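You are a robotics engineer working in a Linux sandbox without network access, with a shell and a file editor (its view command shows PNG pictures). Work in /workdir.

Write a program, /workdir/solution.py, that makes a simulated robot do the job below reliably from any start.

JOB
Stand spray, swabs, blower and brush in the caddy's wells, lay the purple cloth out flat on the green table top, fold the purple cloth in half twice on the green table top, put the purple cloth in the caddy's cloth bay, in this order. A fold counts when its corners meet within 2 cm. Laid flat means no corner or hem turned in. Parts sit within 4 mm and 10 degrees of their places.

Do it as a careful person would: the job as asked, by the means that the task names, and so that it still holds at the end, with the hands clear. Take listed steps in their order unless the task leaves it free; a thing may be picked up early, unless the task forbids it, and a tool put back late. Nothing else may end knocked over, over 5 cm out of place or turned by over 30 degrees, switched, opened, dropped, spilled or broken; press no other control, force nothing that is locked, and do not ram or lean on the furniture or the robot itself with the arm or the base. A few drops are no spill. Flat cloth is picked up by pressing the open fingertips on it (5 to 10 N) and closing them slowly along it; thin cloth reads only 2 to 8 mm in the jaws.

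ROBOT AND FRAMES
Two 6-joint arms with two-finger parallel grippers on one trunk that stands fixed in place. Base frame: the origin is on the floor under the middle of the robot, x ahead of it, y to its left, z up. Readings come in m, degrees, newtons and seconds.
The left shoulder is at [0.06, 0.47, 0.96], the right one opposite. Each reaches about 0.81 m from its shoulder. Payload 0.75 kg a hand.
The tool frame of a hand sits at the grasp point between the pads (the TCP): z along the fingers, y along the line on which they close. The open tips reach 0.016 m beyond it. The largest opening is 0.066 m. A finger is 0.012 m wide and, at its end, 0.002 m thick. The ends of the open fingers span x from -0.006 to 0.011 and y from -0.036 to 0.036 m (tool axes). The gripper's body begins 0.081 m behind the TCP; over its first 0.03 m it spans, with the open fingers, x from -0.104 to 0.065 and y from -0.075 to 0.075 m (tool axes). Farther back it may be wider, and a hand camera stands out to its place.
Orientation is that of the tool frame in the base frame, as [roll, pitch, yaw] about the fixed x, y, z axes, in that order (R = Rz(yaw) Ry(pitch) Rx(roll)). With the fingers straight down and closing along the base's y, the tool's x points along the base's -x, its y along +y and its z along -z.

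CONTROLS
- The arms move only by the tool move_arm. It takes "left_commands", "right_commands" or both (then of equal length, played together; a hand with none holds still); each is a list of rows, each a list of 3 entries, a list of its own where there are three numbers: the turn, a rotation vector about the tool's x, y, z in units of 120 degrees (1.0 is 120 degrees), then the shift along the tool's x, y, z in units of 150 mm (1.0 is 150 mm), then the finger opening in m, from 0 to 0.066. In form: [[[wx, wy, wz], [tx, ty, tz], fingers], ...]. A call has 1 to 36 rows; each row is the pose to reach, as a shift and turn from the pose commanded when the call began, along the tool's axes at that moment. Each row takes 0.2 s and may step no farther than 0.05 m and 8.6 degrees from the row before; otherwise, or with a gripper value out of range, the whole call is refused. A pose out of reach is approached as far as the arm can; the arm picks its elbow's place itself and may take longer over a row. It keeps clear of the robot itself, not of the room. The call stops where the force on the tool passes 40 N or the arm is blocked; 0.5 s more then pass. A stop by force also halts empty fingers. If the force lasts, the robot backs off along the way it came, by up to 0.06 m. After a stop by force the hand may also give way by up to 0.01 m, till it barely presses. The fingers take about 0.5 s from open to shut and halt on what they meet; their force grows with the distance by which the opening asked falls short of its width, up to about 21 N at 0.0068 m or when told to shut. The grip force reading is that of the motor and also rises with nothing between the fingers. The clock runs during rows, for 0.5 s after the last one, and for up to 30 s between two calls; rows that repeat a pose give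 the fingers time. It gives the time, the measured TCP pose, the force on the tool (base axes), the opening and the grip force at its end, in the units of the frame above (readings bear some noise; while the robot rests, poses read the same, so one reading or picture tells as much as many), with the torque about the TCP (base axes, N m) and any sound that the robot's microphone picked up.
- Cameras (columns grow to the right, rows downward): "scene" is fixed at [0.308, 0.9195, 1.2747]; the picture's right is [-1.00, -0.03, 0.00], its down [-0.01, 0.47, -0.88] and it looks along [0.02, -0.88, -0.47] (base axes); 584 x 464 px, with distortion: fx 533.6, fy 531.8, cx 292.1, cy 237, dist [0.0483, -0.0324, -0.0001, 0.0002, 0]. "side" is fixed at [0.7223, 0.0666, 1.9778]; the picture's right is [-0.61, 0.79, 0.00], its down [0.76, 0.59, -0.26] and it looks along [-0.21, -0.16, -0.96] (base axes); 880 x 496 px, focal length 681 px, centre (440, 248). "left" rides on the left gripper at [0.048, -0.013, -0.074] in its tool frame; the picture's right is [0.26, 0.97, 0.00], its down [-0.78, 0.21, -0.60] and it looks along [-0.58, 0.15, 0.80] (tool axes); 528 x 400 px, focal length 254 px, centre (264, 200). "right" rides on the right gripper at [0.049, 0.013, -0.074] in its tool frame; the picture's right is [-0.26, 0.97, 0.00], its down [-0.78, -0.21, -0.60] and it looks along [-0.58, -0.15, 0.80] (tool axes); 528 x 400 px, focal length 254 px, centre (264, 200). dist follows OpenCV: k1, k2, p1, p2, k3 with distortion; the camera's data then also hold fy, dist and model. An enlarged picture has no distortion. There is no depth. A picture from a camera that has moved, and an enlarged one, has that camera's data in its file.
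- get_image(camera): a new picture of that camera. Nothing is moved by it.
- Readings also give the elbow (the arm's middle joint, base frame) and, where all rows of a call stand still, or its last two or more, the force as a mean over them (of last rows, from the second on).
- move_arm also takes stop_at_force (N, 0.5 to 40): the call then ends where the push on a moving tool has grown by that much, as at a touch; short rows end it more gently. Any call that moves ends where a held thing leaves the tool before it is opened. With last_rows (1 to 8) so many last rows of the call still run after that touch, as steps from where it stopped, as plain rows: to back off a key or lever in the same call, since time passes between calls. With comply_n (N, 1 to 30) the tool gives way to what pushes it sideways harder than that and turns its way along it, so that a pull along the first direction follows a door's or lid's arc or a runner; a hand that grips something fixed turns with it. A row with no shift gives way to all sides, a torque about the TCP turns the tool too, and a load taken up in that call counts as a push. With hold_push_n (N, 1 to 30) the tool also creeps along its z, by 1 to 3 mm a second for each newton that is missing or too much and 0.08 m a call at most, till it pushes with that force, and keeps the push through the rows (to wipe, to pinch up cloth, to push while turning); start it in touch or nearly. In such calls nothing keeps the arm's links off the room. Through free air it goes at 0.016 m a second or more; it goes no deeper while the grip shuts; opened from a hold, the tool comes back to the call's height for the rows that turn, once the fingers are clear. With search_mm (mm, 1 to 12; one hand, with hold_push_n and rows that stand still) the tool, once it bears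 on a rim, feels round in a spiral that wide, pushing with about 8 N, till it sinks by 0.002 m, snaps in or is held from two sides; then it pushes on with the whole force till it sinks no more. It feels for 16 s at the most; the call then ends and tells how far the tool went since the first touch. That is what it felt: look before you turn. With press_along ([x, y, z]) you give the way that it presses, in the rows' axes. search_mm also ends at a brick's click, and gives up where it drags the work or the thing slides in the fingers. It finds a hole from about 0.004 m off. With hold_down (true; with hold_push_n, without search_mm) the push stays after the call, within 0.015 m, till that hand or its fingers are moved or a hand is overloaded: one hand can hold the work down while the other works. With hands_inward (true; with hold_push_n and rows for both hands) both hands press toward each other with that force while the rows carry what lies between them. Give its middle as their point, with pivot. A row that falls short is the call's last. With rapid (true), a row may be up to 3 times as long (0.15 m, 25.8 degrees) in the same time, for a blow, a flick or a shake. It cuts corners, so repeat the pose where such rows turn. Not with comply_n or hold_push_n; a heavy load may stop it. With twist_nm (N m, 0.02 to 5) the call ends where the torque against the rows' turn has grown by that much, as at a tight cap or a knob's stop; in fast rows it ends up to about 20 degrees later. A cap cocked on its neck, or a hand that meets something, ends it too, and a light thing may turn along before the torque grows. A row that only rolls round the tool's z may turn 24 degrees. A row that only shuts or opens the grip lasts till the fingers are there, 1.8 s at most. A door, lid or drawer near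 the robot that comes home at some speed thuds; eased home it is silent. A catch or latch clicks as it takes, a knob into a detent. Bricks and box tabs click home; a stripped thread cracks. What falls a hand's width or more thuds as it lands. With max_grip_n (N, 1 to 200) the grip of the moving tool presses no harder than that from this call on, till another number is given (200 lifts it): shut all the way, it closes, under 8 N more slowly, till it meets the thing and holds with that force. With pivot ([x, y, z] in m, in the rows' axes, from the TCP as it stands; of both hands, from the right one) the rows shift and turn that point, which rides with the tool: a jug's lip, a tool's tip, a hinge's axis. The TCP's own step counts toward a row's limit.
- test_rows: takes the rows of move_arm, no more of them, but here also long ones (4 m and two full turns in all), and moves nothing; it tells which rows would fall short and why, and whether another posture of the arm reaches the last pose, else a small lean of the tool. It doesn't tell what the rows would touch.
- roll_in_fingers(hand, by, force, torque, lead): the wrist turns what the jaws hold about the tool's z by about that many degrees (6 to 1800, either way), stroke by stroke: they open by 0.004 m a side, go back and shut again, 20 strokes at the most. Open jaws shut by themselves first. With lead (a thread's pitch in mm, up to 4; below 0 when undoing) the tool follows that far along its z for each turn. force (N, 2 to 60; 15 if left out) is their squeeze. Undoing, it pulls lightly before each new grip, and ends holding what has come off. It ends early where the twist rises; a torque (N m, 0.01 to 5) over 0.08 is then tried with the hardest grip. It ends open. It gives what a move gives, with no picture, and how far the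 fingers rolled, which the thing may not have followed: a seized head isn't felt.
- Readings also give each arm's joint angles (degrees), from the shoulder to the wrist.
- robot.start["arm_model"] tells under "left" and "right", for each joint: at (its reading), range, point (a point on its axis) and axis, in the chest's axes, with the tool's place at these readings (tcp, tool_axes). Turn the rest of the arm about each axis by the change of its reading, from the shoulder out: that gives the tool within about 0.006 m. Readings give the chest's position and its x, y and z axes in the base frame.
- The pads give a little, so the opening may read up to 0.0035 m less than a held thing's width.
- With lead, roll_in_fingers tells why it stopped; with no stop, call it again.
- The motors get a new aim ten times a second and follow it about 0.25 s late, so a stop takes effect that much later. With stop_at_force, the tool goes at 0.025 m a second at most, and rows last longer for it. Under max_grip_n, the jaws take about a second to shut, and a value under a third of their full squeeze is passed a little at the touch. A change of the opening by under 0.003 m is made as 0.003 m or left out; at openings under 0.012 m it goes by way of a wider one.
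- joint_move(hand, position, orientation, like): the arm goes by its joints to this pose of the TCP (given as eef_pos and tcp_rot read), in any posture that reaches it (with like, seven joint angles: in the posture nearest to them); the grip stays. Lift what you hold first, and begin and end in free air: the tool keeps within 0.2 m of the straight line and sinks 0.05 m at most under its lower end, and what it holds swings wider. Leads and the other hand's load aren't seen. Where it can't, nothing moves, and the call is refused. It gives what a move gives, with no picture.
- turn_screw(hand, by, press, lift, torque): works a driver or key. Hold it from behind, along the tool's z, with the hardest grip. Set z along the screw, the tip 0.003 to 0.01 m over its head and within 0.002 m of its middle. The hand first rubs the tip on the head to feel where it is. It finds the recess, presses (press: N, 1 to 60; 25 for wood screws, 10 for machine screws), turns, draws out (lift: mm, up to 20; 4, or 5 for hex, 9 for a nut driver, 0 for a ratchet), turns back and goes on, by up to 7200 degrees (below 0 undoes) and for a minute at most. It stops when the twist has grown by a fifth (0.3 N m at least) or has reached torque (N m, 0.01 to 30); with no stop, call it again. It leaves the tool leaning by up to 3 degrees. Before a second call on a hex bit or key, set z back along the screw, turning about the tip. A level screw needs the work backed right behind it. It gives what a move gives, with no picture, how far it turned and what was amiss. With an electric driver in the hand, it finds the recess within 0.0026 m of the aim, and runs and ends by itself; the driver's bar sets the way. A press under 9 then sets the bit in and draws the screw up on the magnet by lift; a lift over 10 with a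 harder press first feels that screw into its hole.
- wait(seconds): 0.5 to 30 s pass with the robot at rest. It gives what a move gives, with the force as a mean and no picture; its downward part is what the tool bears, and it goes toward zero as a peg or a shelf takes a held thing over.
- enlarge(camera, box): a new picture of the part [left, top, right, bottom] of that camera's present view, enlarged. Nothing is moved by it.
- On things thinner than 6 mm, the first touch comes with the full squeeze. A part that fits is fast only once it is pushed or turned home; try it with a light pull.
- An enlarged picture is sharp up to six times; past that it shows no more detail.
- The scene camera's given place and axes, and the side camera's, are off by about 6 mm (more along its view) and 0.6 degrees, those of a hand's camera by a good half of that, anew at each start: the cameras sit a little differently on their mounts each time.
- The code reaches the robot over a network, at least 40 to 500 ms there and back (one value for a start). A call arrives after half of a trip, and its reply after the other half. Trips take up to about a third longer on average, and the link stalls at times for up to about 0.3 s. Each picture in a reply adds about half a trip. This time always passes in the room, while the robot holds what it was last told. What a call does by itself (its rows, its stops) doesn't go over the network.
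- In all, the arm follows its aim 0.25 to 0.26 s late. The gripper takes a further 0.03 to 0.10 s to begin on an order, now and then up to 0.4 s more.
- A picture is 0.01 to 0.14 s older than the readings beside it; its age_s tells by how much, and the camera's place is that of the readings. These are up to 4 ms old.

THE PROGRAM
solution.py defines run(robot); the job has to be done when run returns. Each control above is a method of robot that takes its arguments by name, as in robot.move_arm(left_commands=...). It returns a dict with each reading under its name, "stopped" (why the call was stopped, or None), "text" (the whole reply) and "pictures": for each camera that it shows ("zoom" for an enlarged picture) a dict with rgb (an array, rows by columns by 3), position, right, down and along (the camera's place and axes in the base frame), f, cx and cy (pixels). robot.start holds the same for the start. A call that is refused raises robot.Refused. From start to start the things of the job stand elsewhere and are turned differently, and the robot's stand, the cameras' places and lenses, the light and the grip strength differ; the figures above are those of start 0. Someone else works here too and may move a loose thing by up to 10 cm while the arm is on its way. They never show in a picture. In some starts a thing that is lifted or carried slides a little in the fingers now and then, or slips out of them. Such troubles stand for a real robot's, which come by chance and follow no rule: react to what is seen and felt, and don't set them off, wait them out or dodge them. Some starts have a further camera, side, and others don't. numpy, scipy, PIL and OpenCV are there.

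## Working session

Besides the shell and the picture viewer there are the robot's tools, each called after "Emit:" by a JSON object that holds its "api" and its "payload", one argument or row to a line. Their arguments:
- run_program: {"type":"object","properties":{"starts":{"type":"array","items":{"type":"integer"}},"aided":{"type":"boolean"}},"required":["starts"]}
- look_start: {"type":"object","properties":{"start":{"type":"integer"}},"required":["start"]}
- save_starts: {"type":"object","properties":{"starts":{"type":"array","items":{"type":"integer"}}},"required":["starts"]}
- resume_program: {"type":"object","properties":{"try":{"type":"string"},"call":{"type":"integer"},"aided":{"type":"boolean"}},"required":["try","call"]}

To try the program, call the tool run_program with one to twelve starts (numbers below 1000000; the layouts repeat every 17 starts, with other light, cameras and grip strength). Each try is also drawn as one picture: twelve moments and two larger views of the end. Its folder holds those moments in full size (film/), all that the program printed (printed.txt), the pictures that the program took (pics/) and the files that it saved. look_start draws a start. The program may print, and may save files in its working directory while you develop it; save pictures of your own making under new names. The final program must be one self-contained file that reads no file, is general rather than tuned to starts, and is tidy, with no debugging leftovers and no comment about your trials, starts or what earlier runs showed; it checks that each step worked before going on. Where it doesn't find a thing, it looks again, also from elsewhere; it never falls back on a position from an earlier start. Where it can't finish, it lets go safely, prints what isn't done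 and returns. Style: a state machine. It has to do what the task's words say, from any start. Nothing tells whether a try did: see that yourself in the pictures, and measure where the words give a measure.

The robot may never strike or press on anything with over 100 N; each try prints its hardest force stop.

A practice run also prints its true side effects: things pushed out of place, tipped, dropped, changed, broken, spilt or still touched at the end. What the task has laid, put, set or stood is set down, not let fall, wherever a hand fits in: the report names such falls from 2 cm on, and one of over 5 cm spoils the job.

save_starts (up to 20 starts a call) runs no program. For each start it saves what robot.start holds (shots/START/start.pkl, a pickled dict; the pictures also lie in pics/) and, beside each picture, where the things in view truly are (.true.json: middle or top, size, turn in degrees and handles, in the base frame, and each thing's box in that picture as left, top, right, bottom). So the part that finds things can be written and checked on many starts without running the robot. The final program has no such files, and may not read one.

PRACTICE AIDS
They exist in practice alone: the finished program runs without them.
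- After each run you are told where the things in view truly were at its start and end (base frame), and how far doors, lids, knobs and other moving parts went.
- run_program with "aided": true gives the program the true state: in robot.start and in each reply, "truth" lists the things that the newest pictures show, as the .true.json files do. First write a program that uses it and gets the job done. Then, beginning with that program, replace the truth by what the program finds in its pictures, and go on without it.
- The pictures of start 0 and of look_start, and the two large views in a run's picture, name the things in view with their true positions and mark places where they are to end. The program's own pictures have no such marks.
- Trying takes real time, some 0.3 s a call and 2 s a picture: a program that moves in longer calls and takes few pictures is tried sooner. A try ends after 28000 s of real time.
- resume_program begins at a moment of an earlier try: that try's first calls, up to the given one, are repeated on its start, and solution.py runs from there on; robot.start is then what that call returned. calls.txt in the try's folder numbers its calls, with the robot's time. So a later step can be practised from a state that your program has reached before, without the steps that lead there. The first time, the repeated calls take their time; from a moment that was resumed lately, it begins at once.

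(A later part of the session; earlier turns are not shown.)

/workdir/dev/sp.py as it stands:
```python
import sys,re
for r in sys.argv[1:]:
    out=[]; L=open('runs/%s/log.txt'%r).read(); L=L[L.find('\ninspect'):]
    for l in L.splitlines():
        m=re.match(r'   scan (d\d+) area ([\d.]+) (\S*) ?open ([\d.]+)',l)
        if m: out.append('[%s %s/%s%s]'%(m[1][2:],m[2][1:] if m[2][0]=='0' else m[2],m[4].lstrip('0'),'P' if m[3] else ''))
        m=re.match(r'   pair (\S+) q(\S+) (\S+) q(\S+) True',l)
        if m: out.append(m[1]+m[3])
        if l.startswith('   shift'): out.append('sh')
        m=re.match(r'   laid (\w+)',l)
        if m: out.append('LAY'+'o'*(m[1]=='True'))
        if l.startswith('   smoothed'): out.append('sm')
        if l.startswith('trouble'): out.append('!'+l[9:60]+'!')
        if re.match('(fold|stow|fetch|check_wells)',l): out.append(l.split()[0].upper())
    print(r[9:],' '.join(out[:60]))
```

Emit:
{"api": "run_program", "payload": {
  "starts": [34,35,37,38,41,42,43,45,46,48,49,50],
  "aided": true
}}

```text
start 34: the program ran to its end; ended at 966 s after 475 calls; force stops 0; side effects: cc cloth is still touched; picture: runs/094_start34/film.png
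truly, at the start (base frame, m): blue spray bottle middle [0.383, 0.363, 0.79], turned -73.0 degrees; white swab pot middle [0.384, 0.099, 0.777], turned -104.0 degrees; red dust blower middle [0.397, 0.283, 0.794], turned -102.0 degrees; dusting brush middle [0.426, -0.048, 0.793], turned -92.0 degrees; purple cloth middle [0.571, -0.291, 0.756], its own corners [[0.569, -0.184, 0.741], [0.54, -0.269, 0.741], [0.559, -0.428, 0.741], [0.637, -0.219, 0.741]], 25% lying open; green table top top [0.586, -0.108, 0.74], turned 90.0 degrees; caddy's cloth bay top [0.55, 0.126, 0.744], turned -90.0 degrees; yellow cleaning caddy middle [0.55, 0.19, 0.753], turned -90.0 degrees
truly, at the end (base frame, m): blue spray bottle middle [0.627, 0.324, 0.794], turned -54.0 degrees; white swab pot middle [0.578, 0.324, 0.781], turned -71.0 degrees; red dust blower middle [0.521, 0.324, 0.798], turned -90.0 degrees; dusting brush middle [0.471, 0.325, 0.797], turned -42.0 degrees; purple cloth middle [0.415, -0.144, 0.747], its own corners [[0.494, -0.328, 0.741], [0.485, -0.029, 0.761], [0.482, -0.031, 0.787], [0.304, -0.167, 0.695]], 45% lying open; green table top top [0.586, -0.108, 0.74], turned 90.0 degrees; caddy's cloth bay top [0.55, 0.125, 0.744], turned -90.0 degrees; yellow cleaning caddy middle [0.55, 0.19, 0.753], turned -90.0 degrees
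TIMEUP 4 spread spread smooth smooth smooth fold spread spread spread spread spread spread spread calls 475 real 58

start 35: the program ran to its end; ended at 940 s after 584 calls; force stops 0; side effects: cc cloth is still touched; picture: runs/094_start35/film.png
truly, at the start (base frame, m): blue spray bottle middle [0.306, 0.267, 0.79], turned 93.0 degrees; white swab pot middle [0.325, 0.344, 0.777], turned 157.0 degrees; red dust blower middle [0.342, 0.102, 0.794], turned -179.0 degrees; dusting brush middle [0.364, -0.125, 0.793], turned 58.0 degrees; purple cloth middle [0.583, -0.287, 0.755], its own corners [[0.62, -0.194, 0.741], [0.562, -0.254, 0.741], [0.531, -0.408, 0.741], [0.672, -0.254, 0.741]], 24% lying open; green table top top [0.536, -0.158, 0.74], turned 90.0 degrees; caddy's cloth bay top [0.5, 0.076, 0.744], turned -90.0 degrees; yellow cleaning caddy middle [0.5, 0.14, 0.753], turned -90.0 degrees
truly, at the end (base frame, m): blue spray bottle middle [0.578, 0.275, 0.794], turned 142.0 degrees; white swab pot middle [0.53, 0.275, 0.781], turned 169.0 degrees; red dust blower middle [0.473, 0.276, 0.798], turned 28.0 degrees; dusting brush middle [0.421, 0.276, 0.797], turned 78.0 degrees; purple cloth middle [0.433, -0.14, 0.747], its own corners [[0.56, -0.101, 0.745], [0.469, -0.13, 0.74], [0.456, -0.259, 0.741], [0.463, -0.251, 0.745]], 31% lying open; green table top top [0.536, -0.158, 0.74], turned 90.0 degrees; caddy's cloth bay top [0.5, 0.077, 0.744], turned -90.0 degrees; yellow cleaning caddy middle [0.501, 0.141, 0.753], turned -90.0 degrees
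TIMEUP 4 spread spread smooth spread fold recover spread fold fold spread spread spread calls 584 real 58

start 37: the program ran to its end; ended at 815 s after 448 calls; force stops 0; side effects: cc cloth is still touched; picture: runs/094_start37/film.png
truly, at the start (base frame, m): blue spray bottle middle [0.345, 0.308, 0.79], turned 56.0 degrees; white swab pot middle [0.314, 0.147, 0.777], turned -174.0 degrees; red dust blower middle [0.334, 0.236, 0.794], turned -68.0 degrees; dusting brush middle [0.306, 0.041, 0.793], turned -149.0 degrees; purple cloth middle [0.588, -0.215, 0.753], its own corners [[0.579, -0.1, 0.75], [0.541, -0.179, 0.741], [0.562, -0.341, 0.741], [0.681, -0.206, 0.741]], 24% lying open; green table top top [0.536, -0.108, 0.74], turned 90.0 degrees; caddy's cloth bay top [0.5, 0.126, 0.744], turned -90.0 degrees; yellow cleaning caddy middle [0.5, 0.19, 0.753], turned -90.0 degrees
truly, at the end (base frame, m): blue spray bottle middle [0.577, 0.325, 0.794], turned 100.0 degrees; white swab pot middle [0.528, 0.325, 0.781], turned -140.0 degrees; red dust blower middle [0.471, 0.325, 0.798], turned -47.0 degrees; dusting brush middle [0.421, 0.326, 0.797], turned -96.0 degrees; purple cloth middle [0.385, -0.177, 0.739], its own corners [[0.521, -0.01, 0.741], [0.255, -0.053, 0.687], [0.266, -0.244, 0.722], [0.477, -0.299, 0.74]], 74% lying open; green table top top [0.536, -0.108, 0.74], turned 90.0 degrees; caddy's cloth bay top [0.5, 0.127, 0.744], turned -90.0 degrees; yellow cleaning caddy middle [0.5, 0.191, 0.753], turned -90.0 degrees
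TIMEUP 4 spread spread fold fold spread spread spread spread spread spread calls 448 real 58

start 38: the program ran to its end; ended at 768 s after 409 calls; force stops 0; side effects: none; picture: runs/094_start38/film.png
truly, at the start (base frame, m): blue spray bottle middle [0.47, 0.416, 0.79], turned 52.0 degrees; white swab pot middle [0.353, 0.114, 0.777], turned -90.0 degrees; red dust blower middle [0.34, -0.086, 0.794], turned 46.0 degrees; dusting brush middle [0.345, 0.265, 0.793], turned 165.0 degrees; purple cloth middle [0.505, -0.21, 0.756], its own corners [[0.49, -0.1, 0.741], [0.473, -0.185, 0.74], [0.472, -0.333, 0.741], [0.578, -0.176, 0.741]], 21% lying open; green table top top [0.536, -0.108, 0.74], turned 90.0 degrees; caddy's cloth bay top [0.5, 0.126, 0.744], turned -90.0 degrees; yellow cleaning caddy middle [0.5, 0.19, 0.753], turned -90.0 degrees
truly, at the end (base frame, m): blue spray bottle middle [0.577, 0.324, 0.794], turned 44.0 degrees; white swab pot middle [0.528, 0.324, 0.781], turned -86.0 degrees; red dust blower middle [0.472, 0.324, 0.798], turned 91.0 degrees; dusting brush middle [0.421, 0.324, 0.797], turned 180.0 degrees; purple cloth middle [0.473, -0.181, 0.742], its own corners [[0.31, -0.03, 0.741], [0.331, -0.337, 0.742], [0.582, -0.316, 0.741], [0.61, -0.071, 0.741]], 92% lying open; green table top top [0.536, -0.108, 0.74], turned 90.0 degrees; caddy's cloth bay top [0.5, 0.126, 0.744], turned -90.0 degrees; yellow cleaning caddy middle [0.5, 0.19, 0.753], turned -90.0 degrees
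TIMEUP 4 spread spread spread spread spread spread spread spread smooth calls 409 real 58

start 41: the program ran to its end; ended at 892 s after 473 calls; force stops 0; side effects: cc cloth is still touched; picture: runs/094_start41/film.png
truly, at the start (base frame, m): blue spray bottle middle [0.285, 0.325, 0.79], turned -148.0 degrees; white swab pot middle [0.269, 0.172, 0.777], turned -81.0 degrees; red dust blower middle [0.289, 0.252, 0.794], turned -107.0 degrees; dusting brush middle [0.397, -0.101, 0.793], turned 140.0 degrees; purple cloth middle [0.426, -0.286, 0.757], its own corners [[0.453, -0.18, 0.741], [0.405, -0.267, 0.74], [0.349, -0.389, 0.741], [0.497, -0.272, 0.741]], 21% lying open; green table top top [0.486, -0.108, 0.74], turned 90.0 degrees; caddy's cloth bay top [0.45, 0.126, 0.744], turned -90.0 degrees; yellow cleaning caddy middle [0.45, 0.19, 0.753], turned -90.0 degrees
truly, at the end (base frame, m): blue spray bottle middle [0.526, 0.324, 0.794], turned -118.0 degrees; white swab pot middle [0.476, 0.325, 0.781], turned -46.0 degrees; red dust blower middle [0.422, 0.325, 0.798], turned -90.0 degrees; dusting brush middle [0.372, 0.325, 0.797], turned -171.0 degrees; purple cloth middle [0.461, -0.174, 0.743], its own corners [[0.366, -0.299, 0.745], [0.492, -0.053, 0.74], [0.375, -0.028, 0.746], [0.39, -0.331, 0.747]], 49% lying open; green table top top [0.486, -0.108, 0.74], turned 90.0 degrees; caddy's cloth bay top [0.45, 0.126, 0.744], turned -90.0 degrees; yellow cleaning caddy middle [0.45, 0.19, 0.753], turned -90.0 degrees
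TIMEUP 4 spread spread spread spread fold fold spread spread spread spread spread calls 473 real 58

start 42: the program ran to its end; ended at 1030 s after 579 calls; force stops 0; side effects: cc cloth is still touched; picture: runs/094_start42/film.png
truly, at the start (base frame, m): blue spray bottle middle [0.382, 0.226, 0.79], turned 176.0 degrees; white swab pot middle [0.383, 0.048, 0.777], turned -91.0 degrees; red dust blower middle [0.388, 0.308, 0.794], turned 49.0 degrees; dusting brush middle [0.436, -0.126, 0.793], turned -31.0 degrees; purple cloth middle [0.645, -0.292, 0.754], its own corners [[0.637, -0.18, 0.741], [0.604, -0.265, 0.741], [0.595, -0.412, 0.741], [0.7, -0.298, 0.742]], 27% lying open; green table top top [0.586, -0.158, 0.74], turned 90.0 degrees; caddy's cloth bay top [0.55, 0.076, 0.744], turned -90.0 degrees; yellow cleaning caddy middle [0.55, 0.14, 0.753], turned -90.0 degrees
truly, at the end (base frame, m): blue spray bottle middle [0.609, 0.285, 0.794], turned -147.0 degrees; white swab pot middle [0.559, 0.282, 0.781], turned -62.0 degrees; red dust blower middle [0.503, 0.279, 0.798], turned 50.0 degrees; dusting brush middle [0.452, 0.278, 0.797], turned -1.0 degrees; purple cloth middle [0.42, -0.202, 1.027], its own corners [[0.408, -0.352, 1.025], [0.42, -0.337, 1.006], [0.467, -0.079, 0.947], [0.411, -0.069, 0.957]], 19% lying open; green table top top [0.586, -0.158, 0.74], turned 90.0 degrees; caddy's cloth bay top [0.541, 0.083, 0.744], turned -87.0 degrees
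TIMEUP 4 spread spread spread spread spread spread spread spread smooth fold spread spread calls 579 real 59

start 43: the program ran to its end; ended at 849 s after 469 calls; force stops 0; side effects: cc cloth is still touched; picture: runs/094_start43/film.png
truly, at the start (base frame, m): blue spray bottle middle [0.336, 0.271, 0.79], turned -17.0 degrees; white swab pot middle [0.318, 0.126, 0.777], turned -91.0 degrees; red dust blower middle [0.337, 0.056, 0.794], turned 95.0 degrees; dusting brush middle [0.321, -0.129, 0.793], turned -35.0 degrees; purple cloth middle [0.533, -0.367, 0.762], its own corners [[0.524, -0.244, 0.741], [0.483, -0.35, 0.741], [0.536, -0.486, 0.741], [0.569, -0.311, 0.741]], 23% lying open; green table top top [0.536, -0.158, 0.74], turned 90.0 degrees; caddy's cloth bay top [0.5, 0.076, 0.744], turned -90.0 degrees; yellow cleaning caddy middle [0.5, 0.14, 0.753], turned -90.0 degrees
truly, at the end (base frame, m): blue spray bottle middle [0.578, 0.274, 0.794], turned -2.0 degrees; white swab pot middle [0.529, 0.274, 0.781], turned -57.0 degrees; red dust blower middle [0.472, 0.274, 0.798], turned 124.0 degrees; dusting brush middle [0.423, 0.274, 0.797], turned 20.0 degrees; purple cloth middle [0.457, -0.127, 0.744], its own corners [[0.588, -0.203, 0.758], [0.31, -0.196, 0.741], [0.31, -0.173, 0.742], [0.607, -0.172, 0.741]], 46% lying open; green table top top [0.536, -0.158, 0.74], turned 90.0 degrees; caddy's cloth bay top [0.501, 0.075, 0.744], turned -90.0 degrees; yellow cleaning caddy middle [0.501, 0.14, 0.753], turned -90.0 degrees
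TIMEUP 4 spread spread spread spread spread spread spread fold fold calls 469 real 58

start 45: the program ran to its end; ended at 925 s after 492 calls; force stops 0; side effects: cc cloth is still touched; picture: runs/094_start45/film.png
truly, at the start (base frame, m): blue spray bottle middle [0.338, 0.326, 0.79], turned -48.0 degrees; white swab pot middle [0.332, 0.181, 0.777], turned 66.0 degrees; red dust blower middle [0.379, -0.07, 0.794], turned -85.0 degrees; dusting brush middle [0.317, 0.401, 0.793], turned 159.0 degrees; purple cloth middle [0.555, -0.207, 0.755], its own corners [[0.555, -0.087, 0.741], [0.498, -0.161, 0.741], [0.531, -0.348, 0.745], [0.63, -0.185, 0.741]], 26% lying open; green table top top [0.537, -0.108, 0.74], turned 90.0 degrees; caddy's cloth bay top [0.5, 0.126, 0.744], turned -90.0 degrees; yellow cleaning caddy middle [0.5, 0.19, 0.753], turned -90.0 degrees
truly, at the end (base frame, m): blue spray bottle middle [0.577, 0.325, 0.794], turned -112.0 degrees; white swab pot middle [0.528, 0.324, 0.781], turned 88.0 degrees; red dust blower middle [0.471, 0.325, 0.798], turned -48.0 degrees; dusting brush middle [0.421, 0.325, 0.797], turned 167.0 degrees; purple cloth middle [0.463, -0.178, 0.742], its own corners [[0.604, -0.011, 0.741], [0.333, -0.036, 0.745], [0.321, -0.345, 0.741], [0.579, -0.289, 0.741]], 93% lying open; green table top top [0.537, -0.108, 0.74], turned 90.0 degrees; caddy's cloth bay top [0.5, 0.126, 0.744], turned -90.0 degrees; yellow cleaning caddy middle [0.5, 0.19, 0.753], turned -90.0 degrees
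TIMEUP 4 spread spread spread spread spread spread smooth smooth spread spread smooth smooth spread smooth spread calls 492 real 58

start 46: the program ran to its end; ended at 889 s after 431 calls; force stops 0; side effects: cc cloth is still touched; picture: runs/094_start46/film.png
truly, at the start (base frame, m): blue spray bottle middle [0.259, 0.268, 0.79], turned -91.0 degrees; white swab pot middle [0.282, 0.407, 0.777], turned -134.0 degrees; red dust blower middle [0.296, 0.2, 0.794], turned 79.0 degrees; dusting brush middle [0.423, -0.036, 0.793], turned 76.0 degrees; purple cloth middle [0.48, -0.183, 0.756], its own corners [[0.473, -0.072, 0.741], [0.448, -0.149, 0.741], [0.43, -0.322, 0.745], [0.561, -0.164, 0.741]], 24% lying open; green table top top [0.486, -0.108, 0.74], turned 90.0 degrees; caddy's cloth bay top [0.45, 0.126, 0.744], turned -90.0 degrees; yellow cleaning caddy middle [0.45, 0.19, 0.753], turned -90.0 degrees
truly, at the end (base frame, m): blue spray bottle middle [0.527, 0.331, 0.794], turned -17.0 degrees; white swab pot middle [0.477, 0.331, 0.781], turned -138.0 degrees; red dust blower middle [0.421, 0.33, 0.798], turned 90.0 degrees; dusting brush middle [0.372, 0.33, 0.797], turned 120.0 degrees; purple cloth middle [0.424, -0.082, 0.744], its own corners [[0.268, -0.149, 0.746], [0.265, -0.146, 0.741], [0.576, -0.146, 0.741], [0.577, -0.161, 0.741]], 49% lying open; green table top top [0.486, -0.108, 0.74], turned 90.0 degrees; caddy's cloth bay top [0.45, 0.132, 0.744], turned -90.0 degrees; yellow cleaning caddy middle [0.45, 0.196, 0.753], turned -90.0 degrees
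TIMEUP 4 spread spread recover spread spread spread spread recover spread spread spread spread fold calls 431 real 58

start 48: the program ran to its end; ended at 860 s after 395 calls; force stops 0; side effects: none; picture: runs/094_start48/film.png
truly, at the start (base frame, m): blue spray bottle middle [0.241, 0.327, 0.79], turned 9.0 degrees; white swab pot middle [0.23, 0.119, 0.777], turned -56.0 degrees; red dust blower middle [0.229, 0.233, 0.794], turned 4.0 degrees; dusting brush middle [0.227, -0.075, 0.793], turned -28.0 degrees; purple cloth middle [0.395, -0.216, 0.754], its own corners [[0.383, -0.095, 0.741], [0.348, -0.179, 0.74], [0.341, -0.326, 0.741], [0.454, -0.198, 0.741]], 26% lying open; green table top top [0.437, -0.108, 0.74], turned 90.0 degrees; caddy's cloth bay top [0.4, 0.126, 0.744], turned -90.0 degrees; yellow cleaning caddy middle [0.4, 0.19, 0.753], turned -90.0 degrees
truly, at the end (base frame, m): blue spray bottle middle [0.478, 0.33, 0.794], turned -2.0 degrees; white swab pot middle [0.43, 0.328, 0.781], turned -58.0 degrees; red dust blower middle [0.374, 0.327, 0.798], turned -11.0 degrees; dusting brush middle [0.323, 0.327, 0.797], turned -28.0 degrees; purple cloth middle [0.4, -0.174, 0.743], its own corners [[0.533, -0.001, 0.741], [0.27, -0.082, 0.74], [0.274, -0.351, 0.741], [0.529, -0.258, 0.765]], 85% lying open; green table top top [0.437, -0.108, 0.74], turned 90.0 degrees; caddy's cloth bay top [0.407, 0.129, 0.744], turned -89.0 degrees; yellow cleaning caddy middle [0.405, 0.194, 0.753], turned -89.0 degrees
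TIMEUP 4 spread spread spread recover spread spread spread spread spread calls 395 real 58

start 49: the program ran to its end; ended at 880 s after 487 calls; force stops 0; side effects: none; picture: runs/094_start49/film.png
truly, at the start (base frame, m): blue spray bottle middle [0.327, 0.312, 0.79], turned 76.0 degrees; white swab pot middle [0.33, 0.141, 0.777], turned -156.0 degrees; red dust blower middle [0.351, 0.222, 0.794], turned -84.0 degrees; dusting brush middle [0.443, -0.108, 0.793], turned -178.0 degrees; purple cloth middle [0.568, -0.251, 0.754], its own corners [[0.541, -0.153, 0.741], [0.549, -0.248, 0.74], [0.566, -0.367, 0.741], [0.591, -0.231, 0.74]], 20% lying open; green table top top [0.536, -0.108, 0.74], turned 90.0 degrees; caddy's cloth bay top [0.5, 0.126, 0.744], turned -90.0 degrees; yellow cleaning caddy middle [0.5, 0.19, 0.753], turned -90.0 degrees
truly, at the end (base frame, m): blue spray bottle middle [0.576, 0.325, 0.794], turned 91.0 degrees; white swab pot middle [0.527, 0.325, 0.781], turned -123.0 degrees; red dust blower middle [0.47, 0.325, 0.798], turned -92.0 degrees; dusting brush middle [0.42, 0.324, 0.797], turned -123.0 degrees; purple cloth middle [0.496, -0.19, 0.748], its own corners [[0.59, -0.035, 0.741], [0.304, -0.13, 0.741], [0.546, -0.294, 0.746], [0.645, -0.289, 0.75]], 62% lying open; green table top top [0.536, -0.108, 0.74], turned 90.0 degrees; caddy's cloth bay top [0.5, 0.126, 0.744], turned -90.0 degrees; yellow cleaning caddy middle [0.499, 0.191, 0.753], turned -90.0 degrees
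TIMEUP 4 spread spread spread spread smooth fold fold spread spread spread calls 487 real 58

start 50: the program ran to its end; ended at 619 s after 383 calls; force stops 0; side effects: none; picture: runs/094_start50/film.png
truly, at the start (base frame, m): blue spray bottle middle [0.37, 0.409, 0.79], turned 64.0 degrees; white swab pot middle [0.318, 0.164, 0.777], turned -64.0 degrees; red dust blower middle [0.331, 0.299, 0.794], turned 92.0 degrees; dusting brush middle [0.377, -0.07, 0.793], turned -124.0 degrees; purple cloth middle [0.475, -0.177, 0.76], its own corners [[0.474, -0.068, 0.741], [0.437, -0.167, 0.74], [0.46, -0.308, 0.741], [0.553, -0.118, 0.741]], 24% lying open; green table top top [0.536, -0.108, 0.74], turned 90.0 degrees; caddy's cloth bay top [0.5, 0.126, 0.744], turned -90.0 degrees; yellow cleaning caddy middle [0.5, 0.19, 0.753], turned -90.0 degrees
truly, at the end (base frame, m): blue spray bottle middle [0.37, 0.409, 0.79], turned 64.0 degrees; white swab pot middle [0.318, 0.164, 0.777], turned -64.0 degrees; red dust blower middle [0.331, 0.299, 0.794], turned 92.0 degrees; dusting brush middle [0.377, -0.07, 0.793], turned -124.0 degrees; purple cloth middle [0.475, -0.177, 0.76], its own corners [[0.474, -0.068, 0.741], [0.437, -0.167, 0.74], [0.46, -0.308, 0.741], [0.553, -0.118, 0.741]], 24% lying open; green table top top [0.536, -0.108, 0.74], turned 90.0 degrees; caddy's cloth bay top [0.5, 0.126, 0.744], turned -90.0 degrees; yellow cleaning caddy middle [0.5, 0.19, 0.753], turned -90.0 degrees
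done 0 recover recover recover recover recover recover recover recover give_up calls 383 real 17
```

```bash
cd /workdir; python dev/sp.py $(cd runs; ls -d 094_start*); head -30 runs/094_start50/log.txt | cut -c1-200; nproc; uptime
```

```text
34 [00 .23/.25] sh [01 .27/.28] #3+3#2+5 LAY [05 .96/.93] sm [06 .96/.93] sh [07 .99/.96] sm [08 .98/.95] FOLD [09 .97/.94] [10 .96/.94] [14 .56/.54] sh [15 .55/.55] #3+118#2+117 LAY [19 .44/.44] sh [20 .48/.48] sh [21 .49/.48] #0+7#3+96 LAYo [25 .62/.61] sh [26 .62/.61] #2+8#0+5 LAY
35 [00 .23/.24] sh [01 .25/.26] #3+2#2+51 LAY [05 .97/.94] sm sm [06 .96/.92] #0+4#3+3 LAY [10 1.01/.97] FOLD !a hand got no proper hold of the cloth! [12 .97/.94] #1+3#0+2 LAY [16 1.02/.98] FOLD [20 .52/.5] FOLD [27 .30/.3] sh [28 .32/.32] sh [29 .33/.33] #1+116#0+85
37 [00 .23/.24] sh [01 .24/.24] #3+0#2+3 LAY [05 1.00/.96] FOLD [09 .51/.5] FOLD [16 .29/.29] sh [17 .29/.29] #3+61#1+2 LAYo [21 .70/.69] sh [22 .79/.77] sh [23 .81/.79] #3+4#1+125 LAY [27 .64/.63] #0+5#3+31 LAY
38 [00 .19/.21] sh [01 .20/.21] #3+2#2+3 LAY [05 .69/.67] sh [06 .73/.71] sh [07 .72/.7] #0+68#3+3 LAY [11 .74/.72] #1+27#0+106 LAYo [15 .65/.63] #2+5#1+29 LAY [19 .86/.84] #3+4#2+25 LAY [23 .95/.92] sm
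41 [00 .20/.21] sh [01 .21/.22] sh [02 .24/.25] #0+9#3+1 LAY [06 .87/.84] #1+5#0+4 LAY [10 .99/.98] FOLD [14 .51/.5] FOLD [21 .27/.27] sh [22 .26/.27] #1+130#2+5 LAYo [26 .31/.32] sh [27 .42/.42] sh [28 .45/.46] #1+94#3+136 LAY
42 [00 .26/.27] sh [01 .27/.28] #0+11#3+44 LAYo [05 .56/.55] sh [06 .57/.56] sh [07 .60/.59] #1+15#0+27 LAYo [11 .70/.69] sh [12 .81/.79] sh [13 .83/.8] #2+13#1+10 LAY [17 .96/.93] sh [18 .99/.96] FOLD [19 .96/.94] [23 .53/.52] sh [24 .52/.52] #2+142#1+135
43 [00 .21/.23] sh [01 .24/.25] #0+3#2+97 [02 .23/.23] sh [03 .27/.28] #1+103#2+4 LAY [07 .70/.69] #0+23#1+103 LAYo [11 .69/.67] #3+5#0+27 LAY [15 .90/.87] #2+2#3+4 LAY [19 .99/.96] FOLD [23 .53/.51] FOLD
45 [00 .25/.26] sh [01 .30/.31] sh [02 .39/.39] sh [03 .43/.43] sh [04 .45/.45] #0+32#3+3 LAY [08 .81/.78] #1+61#0+5 LAY [12 .88/.85] sh [13 .94/.9] sm [14 .94/.91] #2+7#1+47 LAY [18 .93/.9] #3+6#2+3 LAY [22 1.00/.96] sh [23 1.01/.97] sm [24 1.01/.97] #0+6#3+32 LAY [28 .99/.95] sm [29 .99/.95] #1+5#0+6
46 [00 .22/.24] sh [01 .24/.26] #0+2#3+23 !the cloth was not carried to the end (it slipped ou! [02 .25/.26] sh [03 .33/.33] #1+58#3+77 LAY [07 .50/.49] sh [08 .50/.49] #0+5#1+61 !the cloth was not carried to the end (it slipped ou! [09 .26/.28] sh [10 .32/.32] #2+100#0+62 LAY [14 .65/.62] sh [15 .67/.66] #1+4#2+4 LAY [19 1.00/.96] FOLD
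48 [00 .25/.26] sh [01 .29/.29] #0+4#3+84 LAY [05 .75/.73] #1+5#0+5 !the cloth was not carried to the end (it slipped ou! [06 .27/.27] #1+42#3+24 LAY [10 .42/.41] sh [11 .45/.45] #2+6#1+39 LAY [15 .82/.79] #3+16#2+5 LAY [19 .90/.86] #0+7#3+7 LAY
49 [00 .18/.2] sh [01 .18/.19] #0+1#2+13 LAYo [05 .76/.74] #0+2#3+62 LAY [09 .83/.81] #1+1#0+1 LAY [13 .99/.96] sm sm [14 .98/.95] FOLD [18 .50/.49] FOLD [25 .29/.28] sh [26 .30/.31] #0+3#3+1 LAY [30 .63/.62] sh
50 
survey  call 0 t 0 real 0.0
calib 16 16 [ 0.5013  0.1875 -0.0117]
calib miss [0.7361 0.5792 7.6581 0.3482 0.2204 0.1662 0.3095 0.2296 0.1458 0.1192 0.178  0.204  0.1434 0.1496 0.1533 0.1195]
table [ 0.276 -0.692] [0.796 0.42 ]
   notice swabs 0.51 [-1 -2  0] | blower 0.61 [0 1 0]
   notice swabs 0.51 [ 0 -3  0] | blower 0.60 [ 1 -1  0]
   notice brush 0.66 [ 1 -7  0]
   notice brush 0.70 [4 1 0]
   notice 
   notice 
   notice 
   notice 
   notice 
   notice 
   notice brush 0.58 [6 2 0]
   notice 
   notice swabs 0.59 [-1 -3  0] | blower 0.68 [ 0 -1  0]
   notice swabs 0.48 [-1 -4  0]
   notice brush 0.58 [ 1 -7  0]
   notice 
next_thing  call 76 t 130.6 real 3.7
seek spray call 76 t 130.6 real 3.7
   notice swabs 0.51 [-1 -2  0] | blower 0.68 [0 0 0]
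   notice swabs 0.50 [-1 -2  0] | blower 0.60 [ 1 -1  0]
   notice brush 0.62 [ 1 -7  0]
   notice swabs 0.24 [3 3 0] | brush 0.72 [4 1 0]
   notice 
   notice 
   notice 
   notice 
2
 17:46:20 up 18:50,  0 users,  load average: 0.27, 0.12, 0.11
```

```bash
cd /workdir/runs; for d in 094_start*; do echo $d; awk '/^fold|^stow/{p=1; print $1,$3,$5,"  ",s} /^     sheet/{s=$0; if(p==2)print "      ->",$0; p=0} /scan d/{if(p==1){print "   ",$0; p=2}} /^       (pressed|gathered|shut)|^trouble|wedged|cut short|widths|close /{print}' $d/log.txt | sed 's/raised.*pairs/pairs/' | cut -c1-170 | head -40; done
```

```text
094_start34
fold 254 455.9         sheet [312, 299, 309, 310] fill 1.00 lacks [6, 5, -1, 8] pairs [299, 304, 306, 308, 418, 442]
       scan d009 area 0.97  open 0.94 [[360, -54, 1], [417, -345, 1], [714, -311, 6], [663, -12, 7]]
      ->      sheet [306, 310, 304, 302] fill 1.00 lacks [5, 8, 0, 7] pairs [297, 299, 303, 306, 413, 438]
       pressed [-162  138 -158  140] w [0.0378, 0.0378]
       gathered [-153  133 -150  133] w [0.0147, 0.0145]
       shut [-154  126 -150  129] w [0.0017, 0.0017]
  close 12 up [[-22, 300, -162], [0, -3, -160], [9, -18, -132], [-16, 287, -129]]
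   widths [0.0017, 0.0017]
  close 13 down [[-293, -157, -44], [15, -144, -44], [25, -89, -44], [-282, -108, -44]]
094_start35
fold 367 560.8         sheet [310, 312, 302, 320] fill 1.00 lacks [8, 0, 4, 3] pairs [297, 306, 312, 316, 431, 439]
       pressed [-158  154 -163  153] w [0.0381, 0.0376]
       gathered [-146  143 -152  140] w [0.0131, 0.0136]
       shut [-140  142 -154  151] w [0.0019, 0.0]
trouble: a hand got no proper hold of the cloth
       scan d012 area 0.97  open 0.94 [[578, -39, 1], [300, -98, 1], [352, -405, 1], [650, -335, 1]]
      ->      sheet [307, 289, 315, 305] fill 1.00 lacks [5, 0, 6, 5] pairs [284, 304, 307, 311, 422, 430]
fold 449 713.9         sheet [311, 314, 308, 317] fill 1.01 lacks [8, 1, 3, 2] pairs [304, 310, 313, 314, 438, 439]
       pressed [-160  154 -160  152] w [0.0377, 0.0374]
       gathered [-149  143 -149  141] w [0.0156, 0.0151]
       shut [-143  143 -140  144] w [0.0019, 0.0019]
  close 18 up [[-5, -9, -150], [-25, 294, -151], [-37, 298, -151], [-7, -14, -151]]
   widths [0.0019, 0.0019]
  close 19 down [[18, -122, -24], [-293, -142, -28], [-295, -143, -28], [20, -134, -23]]
       scan d020 area 0.52  open 0.5 [[618, -192, 5], [308, -209, 1], [306, -210, 2], [620, -204, 7]]
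      ->      sheet [157, 317, 154, 315] fill 1.01 lacks [0, -1, -1, 3] pairs [2, 12, 310, 312, 312, 314]
fold 495 784.1         sheet [157, 317, 154, 315] fill 1.01 lacks [0, -1, -1, 3] pairs [2, 12, 310, 312, 312, 314]
       pressed [-159 -157  154  155] w [0.0381, 0.0381]
       gathered [-149 -152  144  144] w [0.0143, 0.0139]
       shut [-142 -152  147  144] w [0.0019, 0.0017]
  close 22 up [[36, 117, -167], [-69, 89, -169], [-19, -23, -145], [28, 5, -145]]
   widths [0.0019, 0.0017]
  close 23 far [[5, 130, -176], [-45, 88, -176], [-4, -16, -146], [34, 4, -143]]
  close 24 mid [[33, 131, -124], [-20, 86, -128], [24, 8, -126], [50, 21, -128]]
  close 25 mid [[85, 127, -81], [30, 86, -84], [68, 7, -76], [106, 4, -83]]
  close 26 down [[159, 137, -17], [104, 87, -19], [130, -19, -19], [140, -9, -17]]
       scan d027 area 0.30  open 0.3 [[517, -41, 3], [459, -90, 1], [487, -196, 1], [497, -186, 3]]
      ->      sheet [214, 189, 186, 148] fill 0.89 lacks [6, 37, 29, 3] pairs [14, 75, 104, 110, 147, 158]
094_start37
fold 202 332.3         sheet [310, 306, 305, 314] fill 1.00 lacks [6, 5, -1, 7] pairs [298, 302, 305, 313, 421, 441]
       pressed [-158  147 -157  157] w [0.0379, 0.0378]
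       gathered [-148  139 -144  145] w [0.0151, 0.015]
       shut [-146  139 -141  145] w [0.0019, 0.0018]
  close 7 up [[-32, 294, -150], [-19, -8, -144], [3, -9, -149], [-18, 285, -144]]
   widths [0.0018, 0.0019]
  close 8 down [[-296, -138, -24], [14, -134, -17], [15, -133, -18], [-291, -131, -26]]
       scan d009 area 0.51  open 0.5 [[306, -157, 3], [615, -152, 9], [617, -151, 9], [311, -151, 1]]
      ->      sheet [318, 153, 310, 156] fill 1.01 lacks [0, 0, -1, 3] pairs [2, 8, 304, 306, 309, 311]
fold 247 409.8         sheet [318, 153, 310, 156] fill 1.01 lacks [0, 0, -1, 3] pairs [2, 8, 304, 306, 309, 311]
       pressed [-157 -152  151  153] w [0.0379, 0.0374]
       gathered [-149 -150  141  144] w [0.0143, 0.0137]
       shut [-143 -151  139  145] w [0.0024, 0.0018]
  close 11 up [[-3, -17, -145], [7, -15, -142], [35, 26, -166], [-48, 104, -169]]
   widths [0.0024, 0.0018]
  close 12 far [[-10, -19, -146], [7, -13, -143], [27, 33, -177], [-39, 122, -177]]
  close 13 mid [[9, -6, -128], [33, -3, -128], [57, 31, -122], [-18, 128, -128]]
  close 14 mid [[51, -10, -84], [79, -5, -85], [104, 27, -75], [28, 124, -85]]
  close 15 down [[121, -15, -18], [138, -12, -18], [164, 40, -5], [85, 119, -18]]
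       scan d016 area 0.29  open 0.29 [[472, -154, 1], [488, -151, 1], [514, -99, 14], [434, -19, 1]]
      ->      sheet [191, 152, 158, 192] fill 0.93 lacks [35, 17, 4, 2] pairs [16, 60, 70, 113, 140, 142]
094_start38
094_start41
fold 292 520.5         sheet [310, 298, 312, 312] fill 1.00 lacks [2, 1, 8, 3] pairs [303, 305, 309, 312, 434, 435]
       pressed [-164  148 -149  156] w [0.038, 0.038]
       gathered [-153  137 -140  148] w [0.0139, 0.0139]
       shut [-156  130 -136  148] w [0.0017, 0.0017]
  close 12 up [[12, -5, -146], [41, 303, -132], [4, 295, -158], [0, -12, -147]]
   widths [0.0017, 0.0017]
  close 13 down [[15, -113, -26], [-299, -112, -26], [-284, -127, -26], [27, -134, -26]]
       scan d014 area 0.51  open 0.5 [[577, -142, 1], [263, -140, 1], [278, -156, 1], [589, -162, 1]]
      ->      sheet [158, 313, 147, 328] fill 1.00 lacks [6, 3, 2, 13] pairs [22, 23, 299, 311, 314, 327]
fold 335 594.8         sheet [158, 313, 147, 328] fill 1.00 lacks [6, 3, 2, 13] pairs [22, 23, 299, 311, 314, 327]
       pressed [-169 -152  145  156] w [0.038, 0.038]
       gathered [-156 -141  133  143] w [0.0132, 0.0129]
       shut [-153 -138  131  141] w [0.002, 0.004]
  close 16 up [[3, 5, -133], [-8, 14, -159], [9, -20, -148], [16, -7, -143]]
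   widths [0.002, 0.004]
  close 17 far [[8, 8, -133], [-5, 15, -159], [12, -21, -149], [16, -6, -144]]
  close 18 mid [[11, 11, -126], [28, 28, -126], [16, -21, -126], [32, -1, -126]]
  close 19 mid [[63, 11, -82], [81, 28, -82], [65, -23, -82], [87, 0, -82]]
  close 20 down [[133, 8, -15], [153, 21, -15], [138, -27, -16], [146, -12, -16]]
       scan d021 area 0.27  open 0.27 [[476, -124, 2], [497, -111, 2], [482, -159, 1], [490, -144, 1]]
      ->      sheet [174, 143, 165, 169] fill 0.98 lacks [19, 3, 8, 1] pairs [17, 24, 25, 34, 36, 50]
094_start42
fold 495 855.7         sheet [309, 306, 309, 309] fill 1.00 lacks [5, 3, 1, 2] pairs [305, 305, 307, 313, 434, 436]
       scan d019 area 0.96  open 0.94 [[363, -413, 2], [664, -350, 1], [602, -52, 1], [324, -113, -36]]
      ->      sheet [302, 278, 317, 328] fill 0.99 lacks [2, 2, 4, 18] pairs [287, 305, 305, 308, 417, 434]
       pressed [-126  157 -128  179] w [0.0378, 0.0379]
       gathered [-134  145 -120  169] w [0.0137, 0.0137]
       shut [-130  140 -114  171] w [0.0018, 0.0017]
  close 21 up [[33, -32, -144], [44, -11, -147], [-17, 287, -138], [-6, 279, -164]]
   widths [0.0018, 0.0017]
  close 22 down [[54, -110, -29], [31, -109, -31], [-277, -131, -25], [-255, -167, -31]]
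094_start43
fold 372 703.3         sheet [305, 315, 302, 312] fill 1.00 lacks [5, 3, 5, 7] pairs [296, 302, 305, 310, 424, 434]
       pressed [-161  150 -153  149] w [0.0377, 0.0377]
       gathered [-149  138 -145  138] w [0.0127, 0.0134]
       shut [-142  142 -148  133] w [0.0015, 0.0018]
  close 21 up [[-6, -10, -155], [-1, 296, -154], [2, 287, -147], [17, -16, -136]]
   widths [0.0015, 0.0018]
  close 22 down [[10, -139, -8], [-295, -139, -25], [-290, -120, -25], [20, -114, -25]]
       scan d023 area 0.53  open 0.51 [[605, -214, 18], [301, -213, 1], [306, -195, 1], [616, -190, 1]]
      ->      sheet [317, 159, 310, 165] fill 1.00 lacks [0, 3, 4, 6] pairs [19, 31, 300, 304, 310, 316]
fold 419 781.6         sheet [317, 159, 310, 165] fill 1.00 lacks [0, 3, 4, 6] pairs [19, 31, 300, 304, 310, 316]
       pressed [-158 -154  146  156] w [0.0377, 0.0379]
       gathered [-148 -148  135  148] w [0.0139, 0.0134]
       shut [-143 -146  133  150] w [0.0063, 0.0017]
   !! wedged 1 ['left']
       shut [-140 -144  136  154] w [0.0085, 0.0015]
   !! wedged 2 ['left']
       pressed [-144 -139  137  154] w [0.0519, 0.0015]
094_start45
094_start46
trouble: the cloth was not carried to the end (it slipped out)
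trouble: the cloth was not carried to the end (it slipped out)
fold 396 829.9         sheet [311, 313, 303, 308] fill 1.01 lacks [4, -1, 3, 3] pairs [306, 307, 308, 311, 433, 439]
       pressed [-160  151 -156  148] w [0.0381, 0.0378]
       gathered [-149  140 -144  141] w [0.0143, 0.013]
       shut [-144  129 -140  145] w [0.0019, 0.0019]
  close 21 up [[-4, 287, -155], [1, 288, -136], [14, -21, -145], [13, -23, -145]]
   widths [0.0019, 0.0019]
  close 22 down [[-294, -132, -24], [-298, -128, -29], [16, -127, -29], [17, -142, -29]]
094_start48
trouble: the cloth was not carried to the end (it slipped out)
094_start49
fold 336 601.4         sheet [308, 302, 302, 316] fill 1.00 lacks [4, 2, 12, 5] pairs [272, 305, 306, 309, 416, 427]
       pressed [-151  153 -149  159] w [0.0377, 0.0377]
       gathered [-142  142 -136  148] w [0.0148, 0.0148]
       shut [-141  142 -133  149] w [0.0019, 0.0019]
  close 16 up [[12, -16, -147], [-38, 284, -148], [-37, 277, -143], [-7, -10, -141]]
   widths [0.0019, 0.0019]
  close 17 down [[27, -121, -27], [-283, -141, -30], [-265, -139, -29], [19, -122, -18]]
       scan d018 area 0.50  open 0.49 [[629, -146, 2], [317, -164, 1], [336, -163, 1], [621, -148, 12]]
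      ->      sheet [149, 316, 154, 311] fill 1.01 lacks [4, -2, -1, 5] pairs [13, 19, 287, 294, 306, 313]
fold 381 676.8         sheet [149, 316, 154, 311] fill 1.01 lacks [4, -2, -1, 5] pairs [13, 19, 287, 294, 306, 313]
       pressed [-154 -136  151  159] w [0.0381, 0.0377]
       gathered [-150 -123  137  153] w [0.0152, 0.0137]
       shut [-148 -115  125  151] w [0.0015, 0.0019]
  close 20 up [[80, 81, -167], [-71, 74, -167], [1, -31, -118], [16, -23, -124]]
   widths [0.0015, 0.0019]
  close 21 far [[51, 77, -174], [-90, 123, -174], [5, -20, -123], [14, -16, -128]]
  close 22 mid [[76, 80, -122], [-66, 126, -126], [0, -5, -118], [16, -1, -120]]
  close 23 mid [[126, 76, -77], [-17, 126, -81], [53, 1, -79], [75, 5, -73]]
  close 24 down [[201, 125, -17], [58, 130, -13], [106, -16, -12], [126, -12, 0]]
       scan d025 area 0.29  open 0.28 [[563, -7, 1], [419, 0, 4], [467, -147, 8], [490, -142, 21]]
      ->      sheet [272, 292, 225, 260] fill 0.90 lacks [26, -4, 2, 33] pairs [97, 253, 266, 290, 301, 379]
094_start50
trouble: the spray was not found
trouble: the spray was not found
trouble: the spray was not found
trouble: the spray was not found
trouble: the spray was not found
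trouble: the spray was not found
trouble: the spray was not found
trouble: the spray was not found
```

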